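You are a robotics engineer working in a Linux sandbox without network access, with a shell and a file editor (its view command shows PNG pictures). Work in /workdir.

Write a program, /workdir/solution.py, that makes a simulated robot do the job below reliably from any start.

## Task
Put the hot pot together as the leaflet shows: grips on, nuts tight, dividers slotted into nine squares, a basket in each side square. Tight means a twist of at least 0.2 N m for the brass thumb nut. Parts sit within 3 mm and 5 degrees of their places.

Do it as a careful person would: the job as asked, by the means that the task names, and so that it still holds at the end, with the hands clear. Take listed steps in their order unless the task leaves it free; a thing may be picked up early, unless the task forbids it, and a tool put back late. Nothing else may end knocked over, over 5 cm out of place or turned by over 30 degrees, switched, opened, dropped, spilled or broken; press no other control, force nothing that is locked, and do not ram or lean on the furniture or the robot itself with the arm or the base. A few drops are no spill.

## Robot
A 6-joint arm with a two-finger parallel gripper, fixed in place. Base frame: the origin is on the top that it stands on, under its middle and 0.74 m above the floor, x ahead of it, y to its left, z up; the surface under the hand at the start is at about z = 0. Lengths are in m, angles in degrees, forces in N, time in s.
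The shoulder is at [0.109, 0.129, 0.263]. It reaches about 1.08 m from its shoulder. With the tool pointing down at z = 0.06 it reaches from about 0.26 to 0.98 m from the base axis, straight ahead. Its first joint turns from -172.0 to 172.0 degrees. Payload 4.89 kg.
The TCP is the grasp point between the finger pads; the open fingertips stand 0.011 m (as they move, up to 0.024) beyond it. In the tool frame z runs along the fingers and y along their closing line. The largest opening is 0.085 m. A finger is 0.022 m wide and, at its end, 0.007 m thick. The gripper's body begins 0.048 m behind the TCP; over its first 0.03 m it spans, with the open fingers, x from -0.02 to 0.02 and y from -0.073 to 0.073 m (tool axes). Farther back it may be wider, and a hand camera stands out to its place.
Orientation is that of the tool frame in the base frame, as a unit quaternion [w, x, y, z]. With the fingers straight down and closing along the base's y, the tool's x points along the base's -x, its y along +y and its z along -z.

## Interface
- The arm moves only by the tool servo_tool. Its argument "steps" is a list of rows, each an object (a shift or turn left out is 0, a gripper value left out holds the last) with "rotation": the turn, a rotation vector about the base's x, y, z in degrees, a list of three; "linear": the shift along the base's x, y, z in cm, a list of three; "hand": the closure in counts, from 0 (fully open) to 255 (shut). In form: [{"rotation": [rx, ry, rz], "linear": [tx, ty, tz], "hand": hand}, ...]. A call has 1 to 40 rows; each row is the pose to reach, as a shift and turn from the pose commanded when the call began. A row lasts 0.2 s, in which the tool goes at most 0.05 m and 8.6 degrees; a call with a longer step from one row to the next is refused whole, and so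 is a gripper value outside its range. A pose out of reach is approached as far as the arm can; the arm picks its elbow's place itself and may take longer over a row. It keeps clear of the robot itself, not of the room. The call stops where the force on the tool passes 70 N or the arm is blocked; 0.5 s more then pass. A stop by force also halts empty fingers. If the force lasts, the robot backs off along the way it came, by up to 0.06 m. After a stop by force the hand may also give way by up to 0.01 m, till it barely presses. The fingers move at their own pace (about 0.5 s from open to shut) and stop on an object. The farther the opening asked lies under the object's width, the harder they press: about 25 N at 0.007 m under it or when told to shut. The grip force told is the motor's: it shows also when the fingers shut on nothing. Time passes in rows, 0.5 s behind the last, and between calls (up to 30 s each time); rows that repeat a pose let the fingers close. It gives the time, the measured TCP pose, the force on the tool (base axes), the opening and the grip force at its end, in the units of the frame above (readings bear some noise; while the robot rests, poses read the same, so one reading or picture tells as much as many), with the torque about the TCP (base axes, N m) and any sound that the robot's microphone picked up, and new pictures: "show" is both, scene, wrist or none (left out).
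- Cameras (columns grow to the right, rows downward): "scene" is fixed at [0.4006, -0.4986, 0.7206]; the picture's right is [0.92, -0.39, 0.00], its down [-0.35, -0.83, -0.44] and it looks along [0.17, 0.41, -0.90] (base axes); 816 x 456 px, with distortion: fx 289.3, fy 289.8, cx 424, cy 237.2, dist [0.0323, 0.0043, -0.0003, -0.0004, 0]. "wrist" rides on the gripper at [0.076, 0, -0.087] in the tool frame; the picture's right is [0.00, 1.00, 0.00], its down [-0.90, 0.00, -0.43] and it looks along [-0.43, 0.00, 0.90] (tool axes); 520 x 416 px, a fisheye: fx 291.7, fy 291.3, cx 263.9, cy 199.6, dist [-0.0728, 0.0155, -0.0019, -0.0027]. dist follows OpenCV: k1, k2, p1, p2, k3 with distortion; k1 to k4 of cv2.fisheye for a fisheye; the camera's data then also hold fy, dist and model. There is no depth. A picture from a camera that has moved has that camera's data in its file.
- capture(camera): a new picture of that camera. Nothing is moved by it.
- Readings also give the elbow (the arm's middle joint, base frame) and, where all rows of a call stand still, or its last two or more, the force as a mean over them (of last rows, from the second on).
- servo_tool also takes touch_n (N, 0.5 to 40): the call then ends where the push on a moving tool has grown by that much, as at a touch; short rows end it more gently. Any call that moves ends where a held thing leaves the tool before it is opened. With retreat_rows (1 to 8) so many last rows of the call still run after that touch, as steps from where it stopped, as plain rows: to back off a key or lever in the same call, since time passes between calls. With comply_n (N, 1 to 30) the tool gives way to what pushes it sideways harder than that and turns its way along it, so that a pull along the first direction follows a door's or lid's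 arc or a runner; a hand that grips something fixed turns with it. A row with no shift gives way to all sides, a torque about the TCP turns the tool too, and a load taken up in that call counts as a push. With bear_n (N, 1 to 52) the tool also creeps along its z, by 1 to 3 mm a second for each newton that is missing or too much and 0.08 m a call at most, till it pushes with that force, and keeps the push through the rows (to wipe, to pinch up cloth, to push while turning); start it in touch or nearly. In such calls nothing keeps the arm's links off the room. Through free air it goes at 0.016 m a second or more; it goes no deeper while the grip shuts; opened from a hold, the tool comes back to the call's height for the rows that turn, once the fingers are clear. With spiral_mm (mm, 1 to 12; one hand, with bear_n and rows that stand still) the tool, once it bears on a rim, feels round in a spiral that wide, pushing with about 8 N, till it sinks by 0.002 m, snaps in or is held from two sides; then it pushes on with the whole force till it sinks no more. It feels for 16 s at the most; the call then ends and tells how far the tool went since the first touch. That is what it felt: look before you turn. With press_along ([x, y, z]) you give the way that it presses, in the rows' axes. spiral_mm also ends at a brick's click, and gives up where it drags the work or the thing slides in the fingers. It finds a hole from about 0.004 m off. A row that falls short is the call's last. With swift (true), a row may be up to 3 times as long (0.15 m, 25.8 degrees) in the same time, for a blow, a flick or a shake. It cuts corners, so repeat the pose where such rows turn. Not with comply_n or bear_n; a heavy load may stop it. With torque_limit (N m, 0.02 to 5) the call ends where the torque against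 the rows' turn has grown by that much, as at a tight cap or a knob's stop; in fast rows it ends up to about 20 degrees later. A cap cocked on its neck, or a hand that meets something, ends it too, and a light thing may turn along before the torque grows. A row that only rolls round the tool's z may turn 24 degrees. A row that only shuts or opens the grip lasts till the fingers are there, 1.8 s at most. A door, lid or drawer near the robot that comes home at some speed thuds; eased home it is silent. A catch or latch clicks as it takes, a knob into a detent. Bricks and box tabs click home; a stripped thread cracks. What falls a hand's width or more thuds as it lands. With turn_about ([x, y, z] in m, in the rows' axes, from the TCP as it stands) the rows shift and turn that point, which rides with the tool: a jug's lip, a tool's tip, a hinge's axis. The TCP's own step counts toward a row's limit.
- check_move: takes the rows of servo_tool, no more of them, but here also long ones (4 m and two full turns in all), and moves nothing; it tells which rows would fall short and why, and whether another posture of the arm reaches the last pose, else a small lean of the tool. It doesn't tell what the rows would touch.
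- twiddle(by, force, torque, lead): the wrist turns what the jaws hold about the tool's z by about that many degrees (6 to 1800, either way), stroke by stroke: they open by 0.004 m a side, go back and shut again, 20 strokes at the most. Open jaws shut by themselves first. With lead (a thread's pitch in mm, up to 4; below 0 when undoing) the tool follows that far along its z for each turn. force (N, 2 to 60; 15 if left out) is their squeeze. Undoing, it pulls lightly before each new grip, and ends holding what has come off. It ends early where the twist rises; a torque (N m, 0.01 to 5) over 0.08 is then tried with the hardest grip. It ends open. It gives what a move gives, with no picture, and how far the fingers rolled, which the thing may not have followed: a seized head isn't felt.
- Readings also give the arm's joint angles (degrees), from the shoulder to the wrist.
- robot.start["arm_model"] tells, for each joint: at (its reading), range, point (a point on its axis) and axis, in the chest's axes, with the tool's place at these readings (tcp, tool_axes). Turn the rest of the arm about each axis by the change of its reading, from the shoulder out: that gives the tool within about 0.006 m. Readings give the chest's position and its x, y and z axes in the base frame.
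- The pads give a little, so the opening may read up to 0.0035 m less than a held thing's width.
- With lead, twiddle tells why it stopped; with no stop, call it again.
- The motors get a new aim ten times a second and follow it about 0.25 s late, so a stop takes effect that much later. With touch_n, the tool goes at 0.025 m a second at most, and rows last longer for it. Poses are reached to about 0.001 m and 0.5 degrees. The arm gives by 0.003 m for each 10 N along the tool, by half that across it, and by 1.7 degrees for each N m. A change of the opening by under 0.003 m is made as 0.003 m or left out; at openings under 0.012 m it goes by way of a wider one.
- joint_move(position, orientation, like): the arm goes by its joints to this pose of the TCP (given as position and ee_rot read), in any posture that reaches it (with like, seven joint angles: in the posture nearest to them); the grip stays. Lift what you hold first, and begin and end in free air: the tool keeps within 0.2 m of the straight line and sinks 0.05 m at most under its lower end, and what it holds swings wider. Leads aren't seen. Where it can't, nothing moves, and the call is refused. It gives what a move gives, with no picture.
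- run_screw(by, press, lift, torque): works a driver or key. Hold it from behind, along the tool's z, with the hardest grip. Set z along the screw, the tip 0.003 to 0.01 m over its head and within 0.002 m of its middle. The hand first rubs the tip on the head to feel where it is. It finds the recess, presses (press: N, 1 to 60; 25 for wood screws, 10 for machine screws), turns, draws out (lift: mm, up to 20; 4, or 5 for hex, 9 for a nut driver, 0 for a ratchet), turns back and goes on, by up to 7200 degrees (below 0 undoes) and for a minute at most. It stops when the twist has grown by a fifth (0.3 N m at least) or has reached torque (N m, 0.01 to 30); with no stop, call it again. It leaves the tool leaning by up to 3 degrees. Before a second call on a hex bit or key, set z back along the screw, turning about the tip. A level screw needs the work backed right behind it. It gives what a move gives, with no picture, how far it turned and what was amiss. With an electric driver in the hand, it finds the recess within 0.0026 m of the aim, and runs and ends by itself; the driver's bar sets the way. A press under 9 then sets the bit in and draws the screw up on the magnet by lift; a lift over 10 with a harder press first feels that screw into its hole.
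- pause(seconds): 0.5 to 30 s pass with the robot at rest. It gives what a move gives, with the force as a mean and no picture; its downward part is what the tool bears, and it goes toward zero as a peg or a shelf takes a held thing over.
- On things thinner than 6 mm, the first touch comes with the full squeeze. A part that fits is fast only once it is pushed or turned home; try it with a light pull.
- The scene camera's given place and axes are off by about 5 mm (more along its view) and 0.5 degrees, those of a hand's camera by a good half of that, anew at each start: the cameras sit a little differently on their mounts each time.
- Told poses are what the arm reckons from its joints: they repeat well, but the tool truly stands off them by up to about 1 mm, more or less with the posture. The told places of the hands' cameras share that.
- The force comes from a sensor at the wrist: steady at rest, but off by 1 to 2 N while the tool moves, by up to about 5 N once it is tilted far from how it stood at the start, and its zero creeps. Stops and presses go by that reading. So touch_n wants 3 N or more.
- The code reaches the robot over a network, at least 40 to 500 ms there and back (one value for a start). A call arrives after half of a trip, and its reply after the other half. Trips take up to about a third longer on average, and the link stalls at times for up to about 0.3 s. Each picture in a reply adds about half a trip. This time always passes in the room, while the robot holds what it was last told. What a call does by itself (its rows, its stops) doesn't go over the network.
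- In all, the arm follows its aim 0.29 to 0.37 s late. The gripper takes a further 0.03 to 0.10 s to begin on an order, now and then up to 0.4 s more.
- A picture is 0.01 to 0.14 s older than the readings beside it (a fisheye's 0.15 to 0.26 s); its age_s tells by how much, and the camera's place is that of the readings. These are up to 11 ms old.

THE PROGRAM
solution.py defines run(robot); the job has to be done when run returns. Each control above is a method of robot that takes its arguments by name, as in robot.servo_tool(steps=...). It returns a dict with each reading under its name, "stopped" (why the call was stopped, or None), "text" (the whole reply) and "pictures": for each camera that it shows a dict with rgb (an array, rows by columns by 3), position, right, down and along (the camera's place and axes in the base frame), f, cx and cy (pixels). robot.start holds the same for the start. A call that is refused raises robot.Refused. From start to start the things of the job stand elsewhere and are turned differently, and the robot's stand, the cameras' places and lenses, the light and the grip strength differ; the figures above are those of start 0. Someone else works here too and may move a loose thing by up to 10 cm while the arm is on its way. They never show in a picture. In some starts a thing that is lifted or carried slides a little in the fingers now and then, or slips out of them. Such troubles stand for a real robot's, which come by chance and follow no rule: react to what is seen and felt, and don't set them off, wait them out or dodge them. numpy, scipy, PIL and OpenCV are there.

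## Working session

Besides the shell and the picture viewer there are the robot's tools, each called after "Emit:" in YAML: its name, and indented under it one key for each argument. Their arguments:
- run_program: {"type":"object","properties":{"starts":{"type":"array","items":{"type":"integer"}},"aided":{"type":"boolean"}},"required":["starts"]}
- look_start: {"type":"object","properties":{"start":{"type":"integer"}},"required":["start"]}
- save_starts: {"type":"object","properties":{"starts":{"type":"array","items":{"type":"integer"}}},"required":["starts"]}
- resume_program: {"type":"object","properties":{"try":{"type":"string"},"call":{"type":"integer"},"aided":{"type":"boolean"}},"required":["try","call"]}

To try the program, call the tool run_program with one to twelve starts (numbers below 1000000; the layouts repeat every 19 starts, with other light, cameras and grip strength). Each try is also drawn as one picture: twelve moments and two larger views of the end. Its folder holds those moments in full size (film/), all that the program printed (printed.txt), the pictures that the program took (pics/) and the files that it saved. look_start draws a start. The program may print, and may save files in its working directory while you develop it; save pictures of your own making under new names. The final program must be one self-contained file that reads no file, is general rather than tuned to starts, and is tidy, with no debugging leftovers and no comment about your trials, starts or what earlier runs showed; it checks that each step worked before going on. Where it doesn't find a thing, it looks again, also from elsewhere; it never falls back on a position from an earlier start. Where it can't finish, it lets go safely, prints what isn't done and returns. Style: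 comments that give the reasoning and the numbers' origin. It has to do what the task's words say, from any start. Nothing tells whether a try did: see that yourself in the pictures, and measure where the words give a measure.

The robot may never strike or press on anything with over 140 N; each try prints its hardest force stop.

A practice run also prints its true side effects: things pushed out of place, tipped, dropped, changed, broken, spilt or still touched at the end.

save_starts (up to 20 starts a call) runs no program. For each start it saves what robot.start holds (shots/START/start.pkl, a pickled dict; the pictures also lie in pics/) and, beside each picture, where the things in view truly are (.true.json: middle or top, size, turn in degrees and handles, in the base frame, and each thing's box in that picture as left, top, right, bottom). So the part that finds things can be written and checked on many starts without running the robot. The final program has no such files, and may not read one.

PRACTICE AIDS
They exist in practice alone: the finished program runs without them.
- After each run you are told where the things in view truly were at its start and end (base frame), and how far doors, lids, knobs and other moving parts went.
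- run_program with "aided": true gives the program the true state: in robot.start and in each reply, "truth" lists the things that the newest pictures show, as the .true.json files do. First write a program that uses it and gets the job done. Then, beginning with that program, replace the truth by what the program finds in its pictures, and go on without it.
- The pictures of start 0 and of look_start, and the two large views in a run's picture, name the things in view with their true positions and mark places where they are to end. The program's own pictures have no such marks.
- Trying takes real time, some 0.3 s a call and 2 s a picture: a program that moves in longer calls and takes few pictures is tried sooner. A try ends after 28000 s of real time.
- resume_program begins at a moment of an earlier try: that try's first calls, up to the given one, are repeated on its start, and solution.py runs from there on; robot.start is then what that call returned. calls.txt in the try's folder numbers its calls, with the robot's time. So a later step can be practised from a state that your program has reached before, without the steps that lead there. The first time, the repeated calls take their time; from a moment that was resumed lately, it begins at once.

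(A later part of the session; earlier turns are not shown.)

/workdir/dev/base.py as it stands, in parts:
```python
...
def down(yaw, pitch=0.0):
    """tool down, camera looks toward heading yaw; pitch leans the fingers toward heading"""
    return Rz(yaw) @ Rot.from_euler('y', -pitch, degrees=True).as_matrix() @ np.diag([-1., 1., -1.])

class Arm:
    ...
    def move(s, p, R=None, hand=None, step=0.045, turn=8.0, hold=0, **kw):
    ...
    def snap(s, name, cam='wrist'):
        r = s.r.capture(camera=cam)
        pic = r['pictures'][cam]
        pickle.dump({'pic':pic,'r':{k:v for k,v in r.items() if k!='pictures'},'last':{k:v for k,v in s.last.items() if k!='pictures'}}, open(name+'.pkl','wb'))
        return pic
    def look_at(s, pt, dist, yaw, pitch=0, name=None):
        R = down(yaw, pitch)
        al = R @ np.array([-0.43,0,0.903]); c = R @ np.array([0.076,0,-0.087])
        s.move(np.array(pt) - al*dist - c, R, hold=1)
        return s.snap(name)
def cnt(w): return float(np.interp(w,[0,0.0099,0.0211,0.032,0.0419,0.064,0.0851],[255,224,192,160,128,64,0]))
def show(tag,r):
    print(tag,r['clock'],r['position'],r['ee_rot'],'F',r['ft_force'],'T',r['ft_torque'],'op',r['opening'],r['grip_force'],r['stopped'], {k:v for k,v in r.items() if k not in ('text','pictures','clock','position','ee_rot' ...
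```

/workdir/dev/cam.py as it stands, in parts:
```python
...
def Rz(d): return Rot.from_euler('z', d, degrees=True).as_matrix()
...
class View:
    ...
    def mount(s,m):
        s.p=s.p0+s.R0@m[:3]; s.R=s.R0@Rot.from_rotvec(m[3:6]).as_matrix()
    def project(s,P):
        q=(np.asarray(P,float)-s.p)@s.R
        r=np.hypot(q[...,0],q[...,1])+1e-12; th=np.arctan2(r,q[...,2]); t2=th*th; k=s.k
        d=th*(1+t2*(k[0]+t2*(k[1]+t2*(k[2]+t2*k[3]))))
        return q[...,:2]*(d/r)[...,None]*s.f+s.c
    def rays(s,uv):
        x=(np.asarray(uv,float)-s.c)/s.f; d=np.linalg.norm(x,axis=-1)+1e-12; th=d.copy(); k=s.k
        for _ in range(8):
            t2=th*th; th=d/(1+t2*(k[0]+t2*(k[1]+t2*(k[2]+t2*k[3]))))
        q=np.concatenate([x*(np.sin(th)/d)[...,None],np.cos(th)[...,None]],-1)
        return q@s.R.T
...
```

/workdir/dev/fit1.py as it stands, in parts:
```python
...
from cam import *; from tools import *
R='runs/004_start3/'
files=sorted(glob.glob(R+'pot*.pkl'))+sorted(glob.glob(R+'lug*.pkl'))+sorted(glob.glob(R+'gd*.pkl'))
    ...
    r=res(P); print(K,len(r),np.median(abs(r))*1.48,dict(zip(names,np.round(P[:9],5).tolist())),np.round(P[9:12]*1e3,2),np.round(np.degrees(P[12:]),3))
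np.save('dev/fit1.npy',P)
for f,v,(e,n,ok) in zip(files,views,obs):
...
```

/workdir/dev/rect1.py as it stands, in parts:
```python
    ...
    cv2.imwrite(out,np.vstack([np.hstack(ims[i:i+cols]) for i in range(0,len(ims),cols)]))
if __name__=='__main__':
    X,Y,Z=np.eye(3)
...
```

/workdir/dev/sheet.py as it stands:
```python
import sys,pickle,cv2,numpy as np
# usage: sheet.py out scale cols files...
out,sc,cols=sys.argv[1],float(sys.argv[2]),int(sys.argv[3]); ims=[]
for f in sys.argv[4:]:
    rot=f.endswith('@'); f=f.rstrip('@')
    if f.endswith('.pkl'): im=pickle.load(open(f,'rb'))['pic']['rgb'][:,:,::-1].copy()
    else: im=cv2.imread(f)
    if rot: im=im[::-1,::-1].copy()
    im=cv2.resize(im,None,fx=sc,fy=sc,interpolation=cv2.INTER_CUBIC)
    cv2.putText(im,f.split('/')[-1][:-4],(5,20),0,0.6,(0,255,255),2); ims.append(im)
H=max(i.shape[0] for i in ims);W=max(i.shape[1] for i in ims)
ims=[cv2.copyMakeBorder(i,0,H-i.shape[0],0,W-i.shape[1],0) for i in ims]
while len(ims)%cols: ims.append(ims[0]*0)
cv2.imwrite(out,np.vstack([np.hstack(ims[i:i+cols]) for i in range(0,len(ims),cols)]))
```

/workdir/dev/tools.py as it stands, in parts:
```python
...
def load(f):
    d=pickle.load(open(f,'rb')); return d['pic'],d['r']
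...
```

View /workdir/v/a.png

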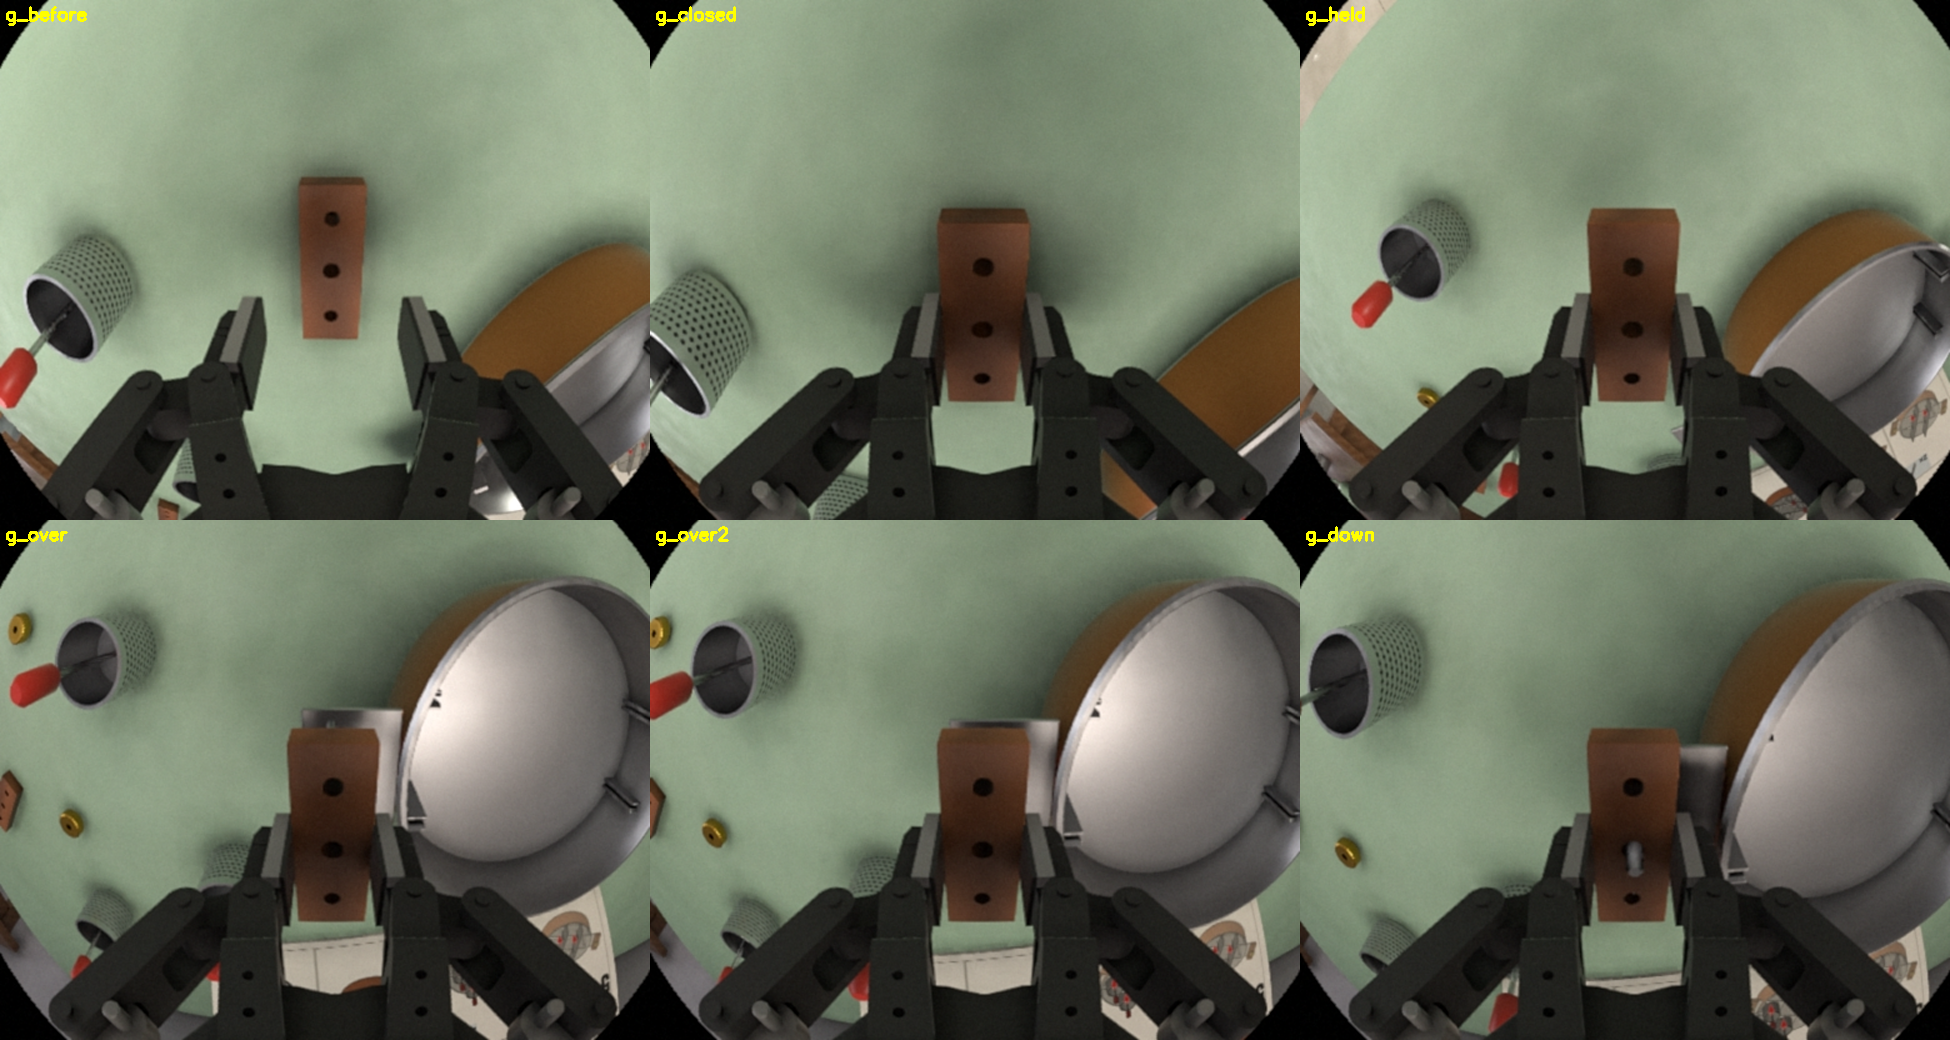

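Emit:
resume_program:
  try: "runs/005_start3"
  call: 18

```text
start 3: the program ran to its end; ended at 195 s after 24 calls; force stops 0; side effects: none; picture: runs/006_start3/film.png
truly, at the start (base frame, m): hot pot middle [0.303, -0.489, 0.042], turned -93.0 degrees; divider middle [0.279, -0.131, 0.039], turned -3.0 degrees; divider middle [0.277, -0.171, 0.039], turned -3.0 degrees; divider middle [0.275, -0.211, 0.039], turned -3.0 degrees; divider middle [0.273, -0.251, 0.039], turned -3.0 degrees; dipping basket middle [0.47, -0.878, 0.055], turned -160.0 degrees; dipping basket middle [0.059, -0.72, 0.055], turned 114.0 degrees; dipping basket middle [0.402, -0.712, 0.055], turned 48.0 degrees; dipping basket middle [0.224, -0.769, 0.055], turned 94.0 degrees; wooden grip middle [0.12, -0.596, 0.007], turned 59.0 degrees; wooden grip middle [0.338, -0.981, 0.007], turned -143.0 degrees; brass thumb nut middle [0.178, -0.879, 0.007], turned 33.0 degrees; brass thumb nut middle [0.358, -0.872, 0.007], turned 176.0 degrees; leaflet middle [0.583, -0.55, 0.133], turned -83.0 degrees
truly, at the end (base frame, m): hot pot middle [0.303, -0.489, 0.042], turned -93.0 degrees; divider middle [0.279, -0.131, 0.039], turned -3.0 degrees; divider middle [0.277, -0.171, 0.039], turned -3.0 degrees; divider middle [0.275, -0.211, 0.039], turned -3.0 degrees; divider middle [0.273, -0.251, 0.039], turned -3.0 degrees; dipping basket middle [0.47, -0.878, 0.055], turned -160.0 degrees; dipping basket middle [0.059, -0.72, 0.055], turned 114.0 degrees; dipping basket middle [0.402, -0.712, 0.055], turned 48.0 degrees; dipping basket middle [0.224, -0.769, 0.055], turned 94.0 degrees; wooden grip middle [0.294, -0.635, 0.065], turned 86.0 degrees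; wooden grip middle [0.338, -0.981, 0.007], turned -143.0 degrees; brass thumb nut middle [0.294, -0.635, 0.079], turned 13.0 degrees; brass thumb nut middle [0.358, -0.872, 0.007], turned 176.0 degrees; leaflet middle [0.583, -0.55, 0.133], turned -83.0 degrees
 stopped in row 6: the force on the tool changed by as much as was asked; the commanded pose now lies on the row's line, as far along as the tool got {'stopped in row 6': "the force on the tool changed by as much as was asked; the commanded pose now lies on the row's line, as far along as the tool got"}
pause 37.5 [0.2963, -0.6359, 0.103] [-0.001, 0.725, 0.689, 0.001] F [-1.1, -0.2, 0.2] T [0.02, -0.15, 0.03] op 0.0256 24.6 None {'mean force': [-0.77, -0.23, 0.84]}
tw 86.9 [0.2964, -0.6348, 0.1012] [-0.005, 0.725, 0.689, -0.006] F [-0.5, 0.4, 0.2] T [-0.08, -0.07, 0.0] op 0.0384 0.0 None {'mean force': [-0.51, 0.31, 0.32], 'fingers rolled': 720.0, 'strokes': 6}
clock: 86.9
position: [0.2964, -0.6348, 0.1012]
ee_rot: [-0.005, 0.725, 0.689, -0.006]
ft_force: [-0.5, 0.4, 0.2]
mean force: [-0.51, 0.31, 0.32]
ft_torque: [-0.08, -0.07, 0.0]
opening: 0.0384
grip_force: 0.0
joint angles: [-80.7, 38.5, 0.0, 91.5, 129.9, 90.8, 12.2]
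elbow: [0.1099, -0.2601, 0.5951]
chest position: [-0.0002, 0.0001, 0.2628]
chest axes: [[1.0, 0.0, 0.0], [0.0, 1.0, 0.0], [0.0, 0.0, 1.0]]
fingers rolled: 720.0
strokes: 6
tw 136.4 [0.2955, -0.6346, 0.0979] [-0.013, 0.725, 0.688, -0.011] F [0.0, -0.4, 0.3] T [0.06, 0.0, -0.01] op 0.0384 0.1 None {'mean force': [0.1, -0.58, 0.44], 'fingers rolled': 720.0, 'strokes': 6}
clock: 136.4
position: [0.2955, -0.6346, 0.0979]
ee_rot: [-0.013, 0.725, 0.688, -0.011]
ft_force: [0.0, -0.4, 0.3]
mean force: [0.1, -0.58, 0.44]
ft_torque: [0.06, 0.0, -0.01]
opening: 0.0384
grip_force: 0.1
joint angles: [-80.4, 39.0, 0.0, 91.1, 129.6, 91.9, 12.6]
elbow: [0.1119, -0.262, 0.5929]
chest position: [-0.0002, 0.0001, 0.2628]
chest axes: [[1.0, 0.0, 0.0], [0.0, 1.0, 0.0], [0.0, 0.0, 1.0]]
fingers rolled: 720.0
strokes: 6
tw 194.8 [0.2949, -0.6351, 0.0965] [-0.011, 0.728, 0.686, -0.006] F [-0.8, -0.1, 0.5] T [0.02, -0.13, -0.01] op 0.0384 0.1 the twist at the wrist rose to the torque asked for {'mean force': [-0.51, -0.29, 0.21], 'fingers rolled': 681.0, 'strokes': 7}
clock: 194.8
position: [0.2949, -0.6351, 0.0965]
ee_rot: [-0.011, 0.728, 0.686, -0.006]
ft_force: [-0.8, -0.1, 0.5]
mean force: [-0.51, -0.29, 0.21]
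ft_torque: [0.02, -0.13, -0.01]
opening: 0.0384
grip_force: 0.1
joint angles: [-80.6, 39.1, 0.0, 91.2, 129.6, 91.3, 12.7]
elbow: [0.1109, -0.2629, 0.5929]
chest position: [-0.0002, 0.0001, 0.2628]
chest axes: [[1.0, 0.0, 0.0], [0.0, 1.0, 0.0], [0.0, 0.0, 1.0]]
fingers rolled: 681.0
strokes: 7
stopped: the twist at the wrist rose to the torque asked for
```

```bash
cd /workdir; R=runs/006_start3; head -12 $R/printed.txt | cut -c1-220; python3 dev/sheet.py v/a.png 1.25 3 $R/g_done.pkl $R/n_before.pkl $R/n_closed.pkl $R/n_held.pkl $R/n_over.pkl $R/n_down.pkl $R/n_tw?.pkl; tail -12 $R/calls.txt
```

```text
open 19.0 [0.2963, -0.6358, 0.0828] [0.0, 0.026, 1.0, 0.001] F [0.2, 0.2, 0.9] T [-0.02, 0.03, 0.0] op 0.0381 0.1 None {'mean force': [-0.2, 0.11, 1.24]}
up 20.4 [0.2964, -0.6355, 0.1584] [0.0, 0.026, 1.0, 0.001] F [-0.4, 0.6, -0.5] T [-0.08, -0.07, -0.03] op 0.0381 0.1 None {'mean force': [-0.58, 0.56, 0.29]}
a 24.0 [0.1781, -0.88, 0.1982] [-0.002, 0.641, 0.768, 0.001] F [-0.3, 0.2, 0.2] T [-0.04, -0.05, -0.01] op 0.0499 0.1 None {}
b 25.7 [0.1781, -0.8799, 0.0686] [-0.002, 0.64, 0.768, 0.0] F [0.0, 0.2, 0.9] T [-0.03, 0.0, 0.02] op 0.0499 0.0 None {'mean force': [-0.45, -0.14, 0.26]}
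c 27.0 [0.1781, -0.8798, 0.0253] [-0.002, 0.64, 0.768, 0.0] F [-0.4, -0.4, 0.8] T [0.04, -0.06, 0.02] op 0.0499 0.1 None {}
d 28.5 [0.1781, -0.8799, 0.0255] [-0.002, 0.641, 0.767, 0.0] F [-0.6, -0.2, 0.3] T [0.01, -0.08, 0.01] op 0.0256 24.4 None {'mean force': [-0.31, 0.06, 0.52]}
e 30.6 [0.1781, -0.8799, 0.1785] [-0.002, 0.641, 0.767, 0.0] F [-0.5, -0.3, -0.2] T [0.07, -0.06, 0.0] op 0.0256 24.2 None {}
g 34.4 [0.2965, -0.6356, 0.115] [-0.001, 0.725, 0.689, 0.001] F [-0.9, 0.0, 0.6] T [0.01, -0.13, 0.0] op 0.0256 24.4 None {'mean force': [-0.38, -0.04, 0.23]}
STOP stopped in row 6: the force on the tool changed by as much as was asked; the commanded pose now lies on the row's line, as far along as the tool got
h 36.3 [0.2963, -0.6359, 0.103] [-0.001, 0.725, 0.689, 0.001] F [-0.8, 0.0, 0.8] T [-0.04, -0.13, 0.03] op 0.0256 24.6 stopped in row 6: the force on the tool changed by as much as was asked; the commanded pose now lies 
pause 37.5 [0.2963, -0.6359, 0.103] [-0.001, 0.725, 0.689, 0.001] F [-1.1, -0.2, 0.2] T [0.02, -0.15, 0.03] op 0.0256 24.6 None {'mean force': [-0.77, -0.23, 0.84]}
tw 86.9 [0.2964, -0.6348, 0.1012] [-0.005, 0.725, 0.689, -0.006] F [-0.5, 0.4, 0.2] T [-0.08, -0.07, 0.0] op 0.0384 0.0 None {'mean force': [-0.51, 0.31, 0.32], 'fingers rolled': 720.0, 'strokes': 6}
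31 32.8 s servo_tool
32 34.4 s servo_tool
33 34.5 s capture
34 36.3 s servo_tool
35 36.4 s capture
36 37.5 s pause
37 86.9 s twiddle
38 87.0 s capture
39 136.4 s twiddle
40 136.4 s capture
41 194.8 s twiddle
42 194.9 s capture
```

View /workdir/v/a.png

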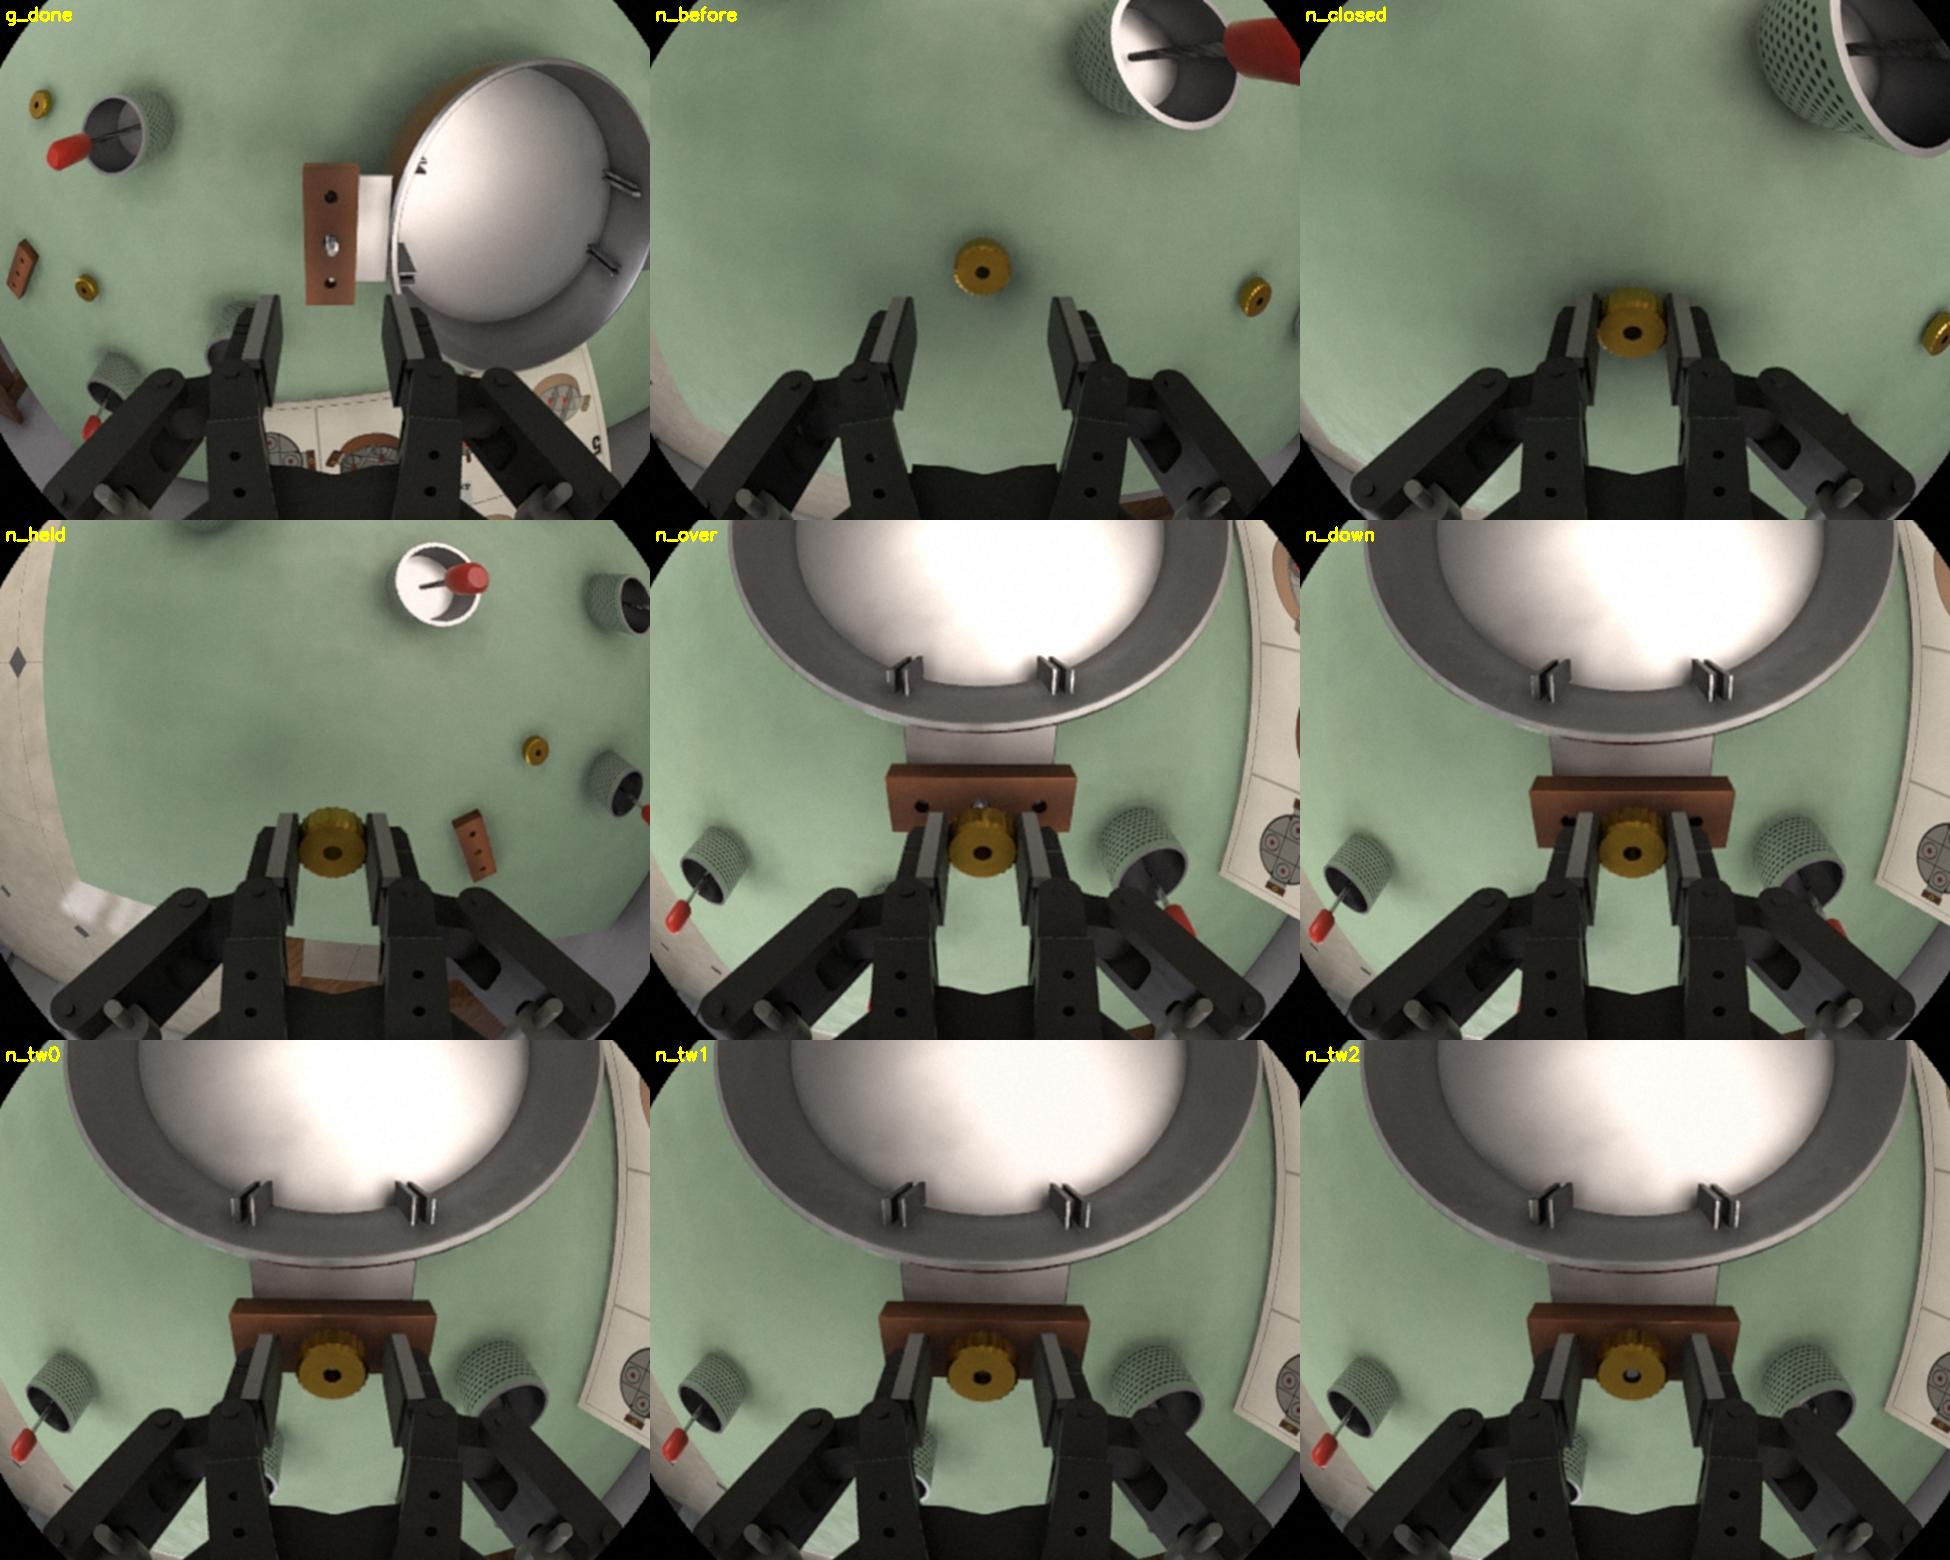

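```bash
cd /workdir; cat > dev/rect2.py <<'EOF'
import sys; sys.path.insert(0,'dev')
from cam import *; from tools import *
M=np.load('dev/fit1.npy')[9:]
def rect(f,org,yaw,o,a,b,ra,rb,s=4,gain=1,step=10,M=M):
    v=View(load(f)[0]); v.mount(M); A=Rz(yaw); c=np.array(org)
    U,V=np.meshgrid(np.arange(ra[0],ra[1],1/s),np.arange(rb[1],rb[0],-1/s))
    X=(np.array(o)+U[...,None]*np.array(a)+V[...,None]*np.array(b))/1000@A.T+c
    uv=v.project(X).astype(np.float32); im=cv2.remap(v.raw[:,:,::-1].copy(),uv[...,0],uv[...,1],cv2.INTER_CUBIC)
    im=np.clip(im*float(gain),0,255).astype(np.uint8)
    for u in range(math.ceil(ra[0]/step)*step,ra[1],step):
        for w in range(math.ceil(rb[0]/step)*step,rb[1],step):
            cv2.circle(im,(int((u-ra[0])*s),int((rb[1]-w)*s)),1,(0,0,255),-1)
        cv2.putText(im,str(u),(int((u-ra[0])*s)-10,12),0,0.35,(255,255,0))
    for w in range(math.ceil(rb[0]/step)*step,rb[1],step): cv2.putText(im,str(w),(0,int((rb[1]-w)*s)+4),0,0.4,(255,255,0))
    cv2.putText(im,f.split('/')[-1],(30,35),0,0.6,(0,255,255)); return im
def grid(ims,cols,out):
    H=max(i.shape[0] for i in ims);W=max(i.shape[1] for i in ims)
    ims=[cv2.copyMakeBorder(i,0,H-i.shape[0]+4,0,W-i.shape[1]+4,0) for i in ims]
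    while len(ims)%cols: ims.append(ims[0]*0)
    cv2.imwrite(out,np.vstack([np.hstack(ims[i:i+cols]) for i in range(0,len(ims),cols)]))
X,Y,Z=np.eye(3)
if __name__=='__main__':
    R='runs/004_start3/';R3='runs/003_start3/'; O=[0.2765,-0.192,0]
    grid([rect(R+'rack25.pkl',O,-3,[0,0,67.2],X,Y,(-115,115),(-75,75)),rect(R+'rack31.pkl',O,-3,[0,0,67.2],X,Y,(-115,115),(-75,75)),
      rect(R+'rack25.pkl',O,-3,[0,0,9.2],X,Y,(-115,115),(-90,90)),rect(R3+'rack1.pkl',O,-3,[0,-60,0],X,Z,(-115,115),(-10,80)),
      rect(R3+'rack0.pkl',O,-3,[0,20,0],X,Z,(-115,115),(-10,80)),rect(R3+'basket.pkl',[0.0595,-0.721,0],-10,[0,0,0],X,Z,(-50,50),(-10,130))],2,'v/a.png')
EOF
python3 dev/rect2.py
```

```text
(no output)
```

View /workdir/v/a.png

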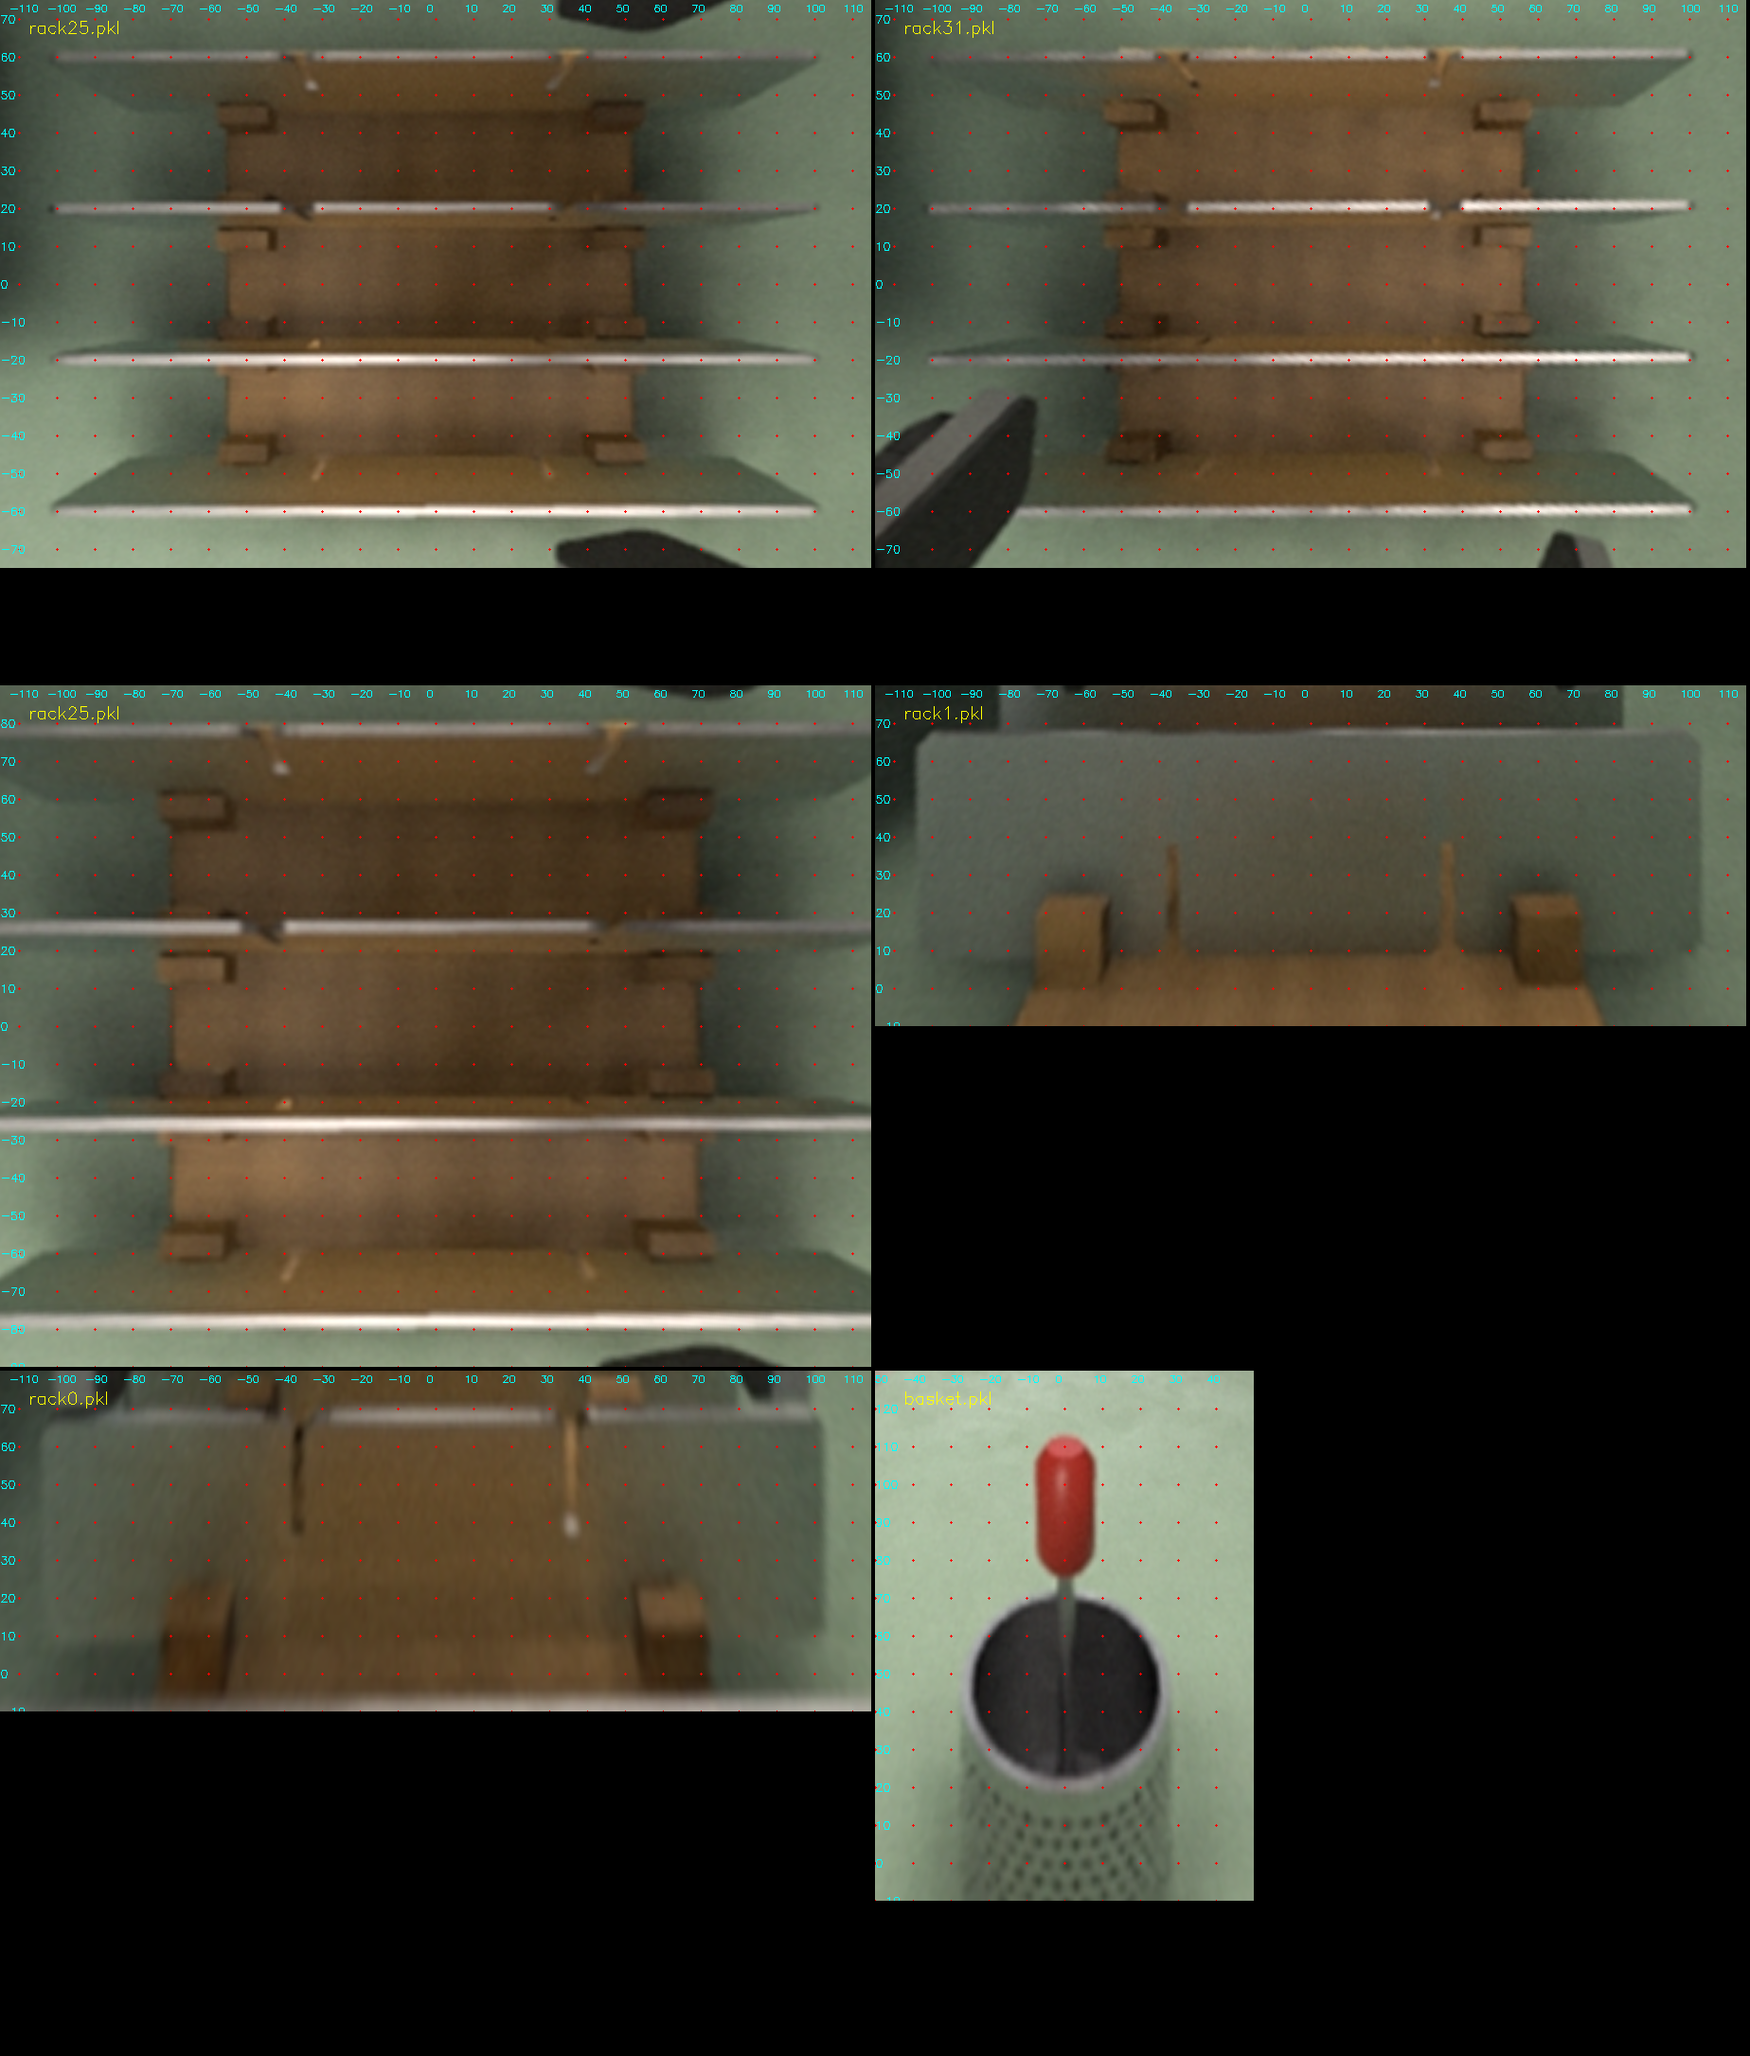

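```bash
cd /workdir; cat > dev/above.py <<'EOF'
import sys; sys.path.insert(0,'dev')
from cam import *; from tools import *
for f in ('runs/004_start3/above0.pkl','runs/004_start3/above1.pkl'):
    v=View(load(f)[0]); rgb=cv2.resize(v.rgb,None,fx=4,fy=4,interpolation=cv2.INTER_CUBIC)
    r,g,b=rgb[...,0],rgb[...,1],rgb[...,2]
    roi=np.zeros(r.shape,bool); roi[150*4:275*4,190*4:335*4]=1
    def cents(m,w):
        l,n=ndi.label(m&roi); out=[]
        for i in range(1,n+1):
            mm=ndi.binary_fill_holes(l==i)
            if mm.sum()>150: y,x=ndi.center_of_mass(mm); out.append(((x+.5)/4-.5,(y+.5)/4-.5,mm.sum()))
        return np.array(out)
    red=cents((r>1.5*g)&(g<1.15*b),r); yel=cents((g>1.4*b)&(g>0.72*r),r)
    red=red[red[:,2]<900]
    print(red.round(2),yel.round(2))
    def pin(uv): q=v.rays(uv)@v.R; return q[:,:2]/q[:,2:]
    k=pin(red[:,:2]); n=pin(yel[:,:2]); 
    # knobs -> unit cross
    c=k.mean(0); tgt=[]
    for p in k:
        d=p-c; tgt.append([np.sign(d[0]),0] if abs(d[0])>abs(d[1]) else [0,np.sign(d[1])])
    if len(k)==4:
        H=cv2.getPerspectiveTransform(k.astype(np.float32),np.array(tgt,np.float32))
        m=cv2.perspectiveTransform(n[None].astype(np.float32),H)[0]; print(m,146/np.abs(m[:,0]).mean())
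EOF
python3 dev/above.py
cat > dev/e5.py <<'EOF'
def run(robot):
    a = Arm(robot)
    C=np.array([0.3036,-0.4901,0.0]); yaw=-92.87
    u=Rz(yaw)@[1,0,0]; v=Rz(yaw)@[0,1,0]
    O=np.array([0.276,-0.1915,0]); n=Rz(-3)@[0,1,0]
    a.move([0.3,-0.35,0.25])
    for i,(off,at,ty) in enumerate(((0.06,v*0.036,yaw),(0.02,-v*0.036,yaw),(-0.02,u*0.036,yaw+90),(-0.06,-u*0.036,yaw+90))):
        g=O+n*off
        a.move(g+[0,0,0.2],down(-3),hand=cnt(0.016))
        show('b',a.move(g+[0,0,0.11],hold=3)); a.snap(f'd{i}_before')
        show('c',a.move(g+[0,0,0.068],step=0.02,touch_n=6))
        show('d',a.move(a.p,hand=255,hold=3)); a.snap(f'd{i}_closed')
        show('e',a.move(g+[0,0,0.11],step=0.01,hold=1))
        show('e',a.move(g+[0,0,0.2],step=0.03,hold=1)); a.snap(f'd{i}_held')
        a.move(C+at+[0,0,0.2],down(ty))
        show('g',a.move(C+at+[0,0,0.135],hold=4)); a.snap(f'd{i}_over'); a.snap(f'd{i}_scene','scene')
        show('h',a.move(C+at+[0,0,0.055],touch_n=6,step=0.005)); a.snap(f'd{i}_down')
        show('pause',robot.pause(seconds=0.5))
        show('open',a.move(a.p,hand=cnt(0.016),hold=2))
        show('up',a.move(C+at+[0,0,0.2],hold=2))
        a.look_at(C+[0,0,0.05],0.27,-3,-20,f'd{i}_done')
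    for i,(b,at) in enumerate((([0.4025,-0.713,0],u),([0.2245,-0.77,0],v),([0.0595,-0.721,0],-v))):
        g=np.array(b)
        a.move(g+[0,0,0.25],down(-70),hand=cnt(0.045))
        show('b',a.move(g+[0,0,0.16],hold=3)); a.snap(f'b{i}_before')
        show('c',a.move(g+[0,0,0.105],step=0.02))
        show('d',a.move(a.p,hand=255,hold=3)); a.snap(f'b{i}_closed')
        show('e',a.move(g+[0,0,0.26],step=0.03,hold=1)); a.snap(f'b{i}_held')
        a.move(C+at*0.0735+[0,0,0.26],down(-48))
        show('g',a.move(C+at*0.0735+[0,0,0.185],hold=4)); a.snap(f'b{i}_over')
        show('h',a.move(C+at*0.0735+[0,0,0.10],touch_n=4,step=0.005)); a.snap(f'b{i}_down')
        show('open',a.move(a.p,hand=cnt(0.03),hold=2))
        show('up',a.move(a.p+[0,0,0.12],hold=2))
    a.look_at(C+[0,0,0.05],0.3,-3,-20,f'b_done')
EOF
cat dev/base.py dev/e5.py > solution.py
```

```text
Traceback (most recent call last):
  File "/workdir/dev/above.py", line 14, in <module>
    red=red[red[:,2]<900]
            ~~~^^^^^
IndexError: too many indices for array: array is 1-dimensional, but 2 were indexed
```

Emit:
run_program:
  starts: [3]

```text
start 3: the program ran to its end; ended at 173 s after 128 calls; force stops 0; side effects: none; picture: runs/007_start3/film.png
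truly, at the start (base frame, m): hot pot middle [0.303, -0.489, 0.042], turned -93.0 degrees; divider middle [0.279, -0.131, 0.039], turned -3.0 degrees; divider middle [0.277, -0.171, 0.039], turned -3.0 degrees; divider middle [0.275, -0.211, 0.039], turned -3.0 degrees; divider middle [0.273, -0.251, 0.039], turned -3.0 degrees; dipping basket middle [0.47, -0.878, 0.055], turned -160.0 degrees; dipping basket middle [0.059, -0.72, 0.055], turned 114.0 degrees; dipping basket middle [0.402, -0.712, 0.055], turned 48.0 degrees; dipping basket middle [0.224, -0.769, 0.055], turned 94.0 degrees; wooden grip middle [0.12, -0.596, 0.007], turned 59.0 degrees; wooden grip middle [0.338, -0.981, 0.007], turned -143.0 degrees; brass thumb nut middle [0.178, -0.879, 0.007], turned 33.0 degrees; brass thumb nut middle [0.358, -0.872, 0.007], turned 176.0 degrees; leaflet middle [0.583, -0.55, 0.133], turned -83.0 degrees
truly, at the end (base frame, m): hot pot middle [0.303, -0.489, 0.042], turned -93.0 degrees; divider middle [0.279, -0.131, 0.039], turned -3.0 degrees; divider middle [0.277, -0.171, 0.039], turned -3.0 degrees; divider middle [0.275, -0.211, 0.039], turned -3.0 degrees; divider middle [0.273, -0.251, 0.039], turned -3.0 degrees; dipping basket middle [0.47, -0.878, 0.055], turned -160.0 degrees; dipping basket middle [0.059, -0.72, 0.055], turned 114.0 degrees; dipping basket middle [0.402, -0.712, 0.055], turned 48.0 degrees; dipping basket middle [0.224, -0.769, 0.055], turned 94.0 degrees; wooden grip middle [0.12, -0.596, 0.007], turned 59.0 degrees; wooden grip middle [0.338, -0.981, 0.007], turned -143.0 degrees; brass thumb nut middle [0.178, -0.879, 0.007], turned 33.0 degrees; brass thumb nut middle [0.358, -0.872, 0.007], turned 176.0 degrees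; leaflet middle [0.583, -0.55, 0.133], turned -83.0 degrees; divider rack middle [0.276, -0.191, 0.014], turned -93.0 degrees
128.7 [0.2996, -0.5631, 0.2712] [-0.001, 0.407, 0.913, -0.002] F [0.1, -0.1, -0.4] T [-0.01, 0.0, -0.03] op 0.0301 0.1 None {'mean force': [-0.29, 0.32, 0.42]}
b 132.0 [0.2238, -0.77, 0.2107] [-0.002, 0.574, 0.819, -0.002] F [-0.1, -0.5, 0.0] T [0.06, -0.03, -0.01] op 0.0448 0.0 None {'mean force': [-0.21, -0.69, -0.19]}
c 133.4 [0.224, -0.7698, 0.1561] [-0.002, 0.574, 0.819, -0.002] F [-0.2, -0.2, 1.0] T [0.04, -0.03, 0.0] op 0.0448 0.0 None {}
d 135.2 [0.2243, -0.7697, 0.1561] [0.0, 0.574, 0.819, -0.002] F [0.2, -0.1, 1.0] T [0.04, 0.02, -0.01] op 0.0 20.2 None {'mean force': [0.05, -0.2, 1.1]}
e 137.3 [0.2241, -0.7696, 0.3107] [0.0, 0.574, 0.819, -0.002] F [-0.1, 0.4, -0.1] T [-0.06, 0.0, -0.03] op 0.0 20.5 None {}
g 143.2 [0.3765, -0.4937, 0.2361] [-0.001, 0.408, 0.913, -0.002] F [-0.6, 0.5, 1.1] T [-0.08, -0.06, 0.0] op 0.0 20.0 None {'mean force': [-0.38, 0.32, 0.77]}
h 147.3 [0.3766, -0.4939, 0.1509] [-0.001, 0.408, 0.913, -0.002] F [0.6, 0.1, 1.1] T [0.0, 0.08, 0.01] op 0.0 20.5 None {}
open 148.9 [0.3766, -0.494, 0.1509] [-0.001, 0.408, 0.913, -0.002] F [0.5, -0.4, 0.9] T [0.07, 0.07, 0.02] op 0.0301 0.0 None {'mean force': [0.39, 0.03, 0.88]}
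up 150.5 [0.3766, -0.4936, 0.271] [-0.001, 0.408, 0.913, -0.002] F [-0.1, -0.4, -0.1] T [0.05, 0.0, -0.02] op 0.0301 0.0 None {'mean force': [0.08, 0.26, 0.65]}
b 154.6 [0.0591, -0.721, 0.2104] [0.001, 0.574, 0.819, -0.001] F [-0.1, 0.9, 0.2] T [-0.13, 0.0, 0.01] op 0.0448 0.0 None {'mean force': [-0.04, 0.06, -0.03]}
c 155.9 [0.0591, -0.7214, 0.1555] [0.001, 0.574, 0.819, 0.001] F [-0.2, -0.3, 0.8] T [0.03, -0.04, 0.01] op 0.0448 0.2 None {}
d 157.6 [0.0592, -0.7213, 0.1556] [0.001, 0.574, 0.819, -0.001] F [0.0, -0.1, 0.9] T [-0.01, -0.01, 0.01] op 0.0 18.8 None {'mean force': [-0.18, -0.4, 0.87]}
e 159.7 [0.0596, -0.7208, 0.3108] [0.001, 0.574, 0.819, -0.001] F [0.2, -0.1, -0.4] T [0.03, 0.02, -0.03] op 0.0 19.5 None {}
g 163.7 [0.2298, -0.4862, 0.2358] [0.0, 0.408, 0.913, -0.001] F [-0.3, -0.4, 0.6] T [0.06, -0.03, 0.0] op 0.0 19.6 None {'mean force': [-0.1, -0.38, 0.27]}
h 167.8 [0.2301, -0.4864, 0.1502] [0.0, 0.408, 0.913, -0.001] F [-0.4, 0.4, 0.3] T [-0.05, -0.05, 0.0] op 0.0 19.2 None {}
open 169.4 [0.23, -0.4863, 0.1502] [0.0, 0.408, 0.913, -0.001] F [-0.1, 0.3, 1.0] T [-0.04, -0.01, 0.0] op 0.0301 0.1 None {'mean force': [-0.16, 0.35, 0.85]}
up 171.0 [0.2301, -0.4861, 0.271] [0.0, 0.408, 0.913, -0.001] F [-0.1, 0.1, -0.8] T [0.0, -0.01, -0.04] op 0.0301 0.0 None {'mean force': [-0.16, 0.28, 0.07]}
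```

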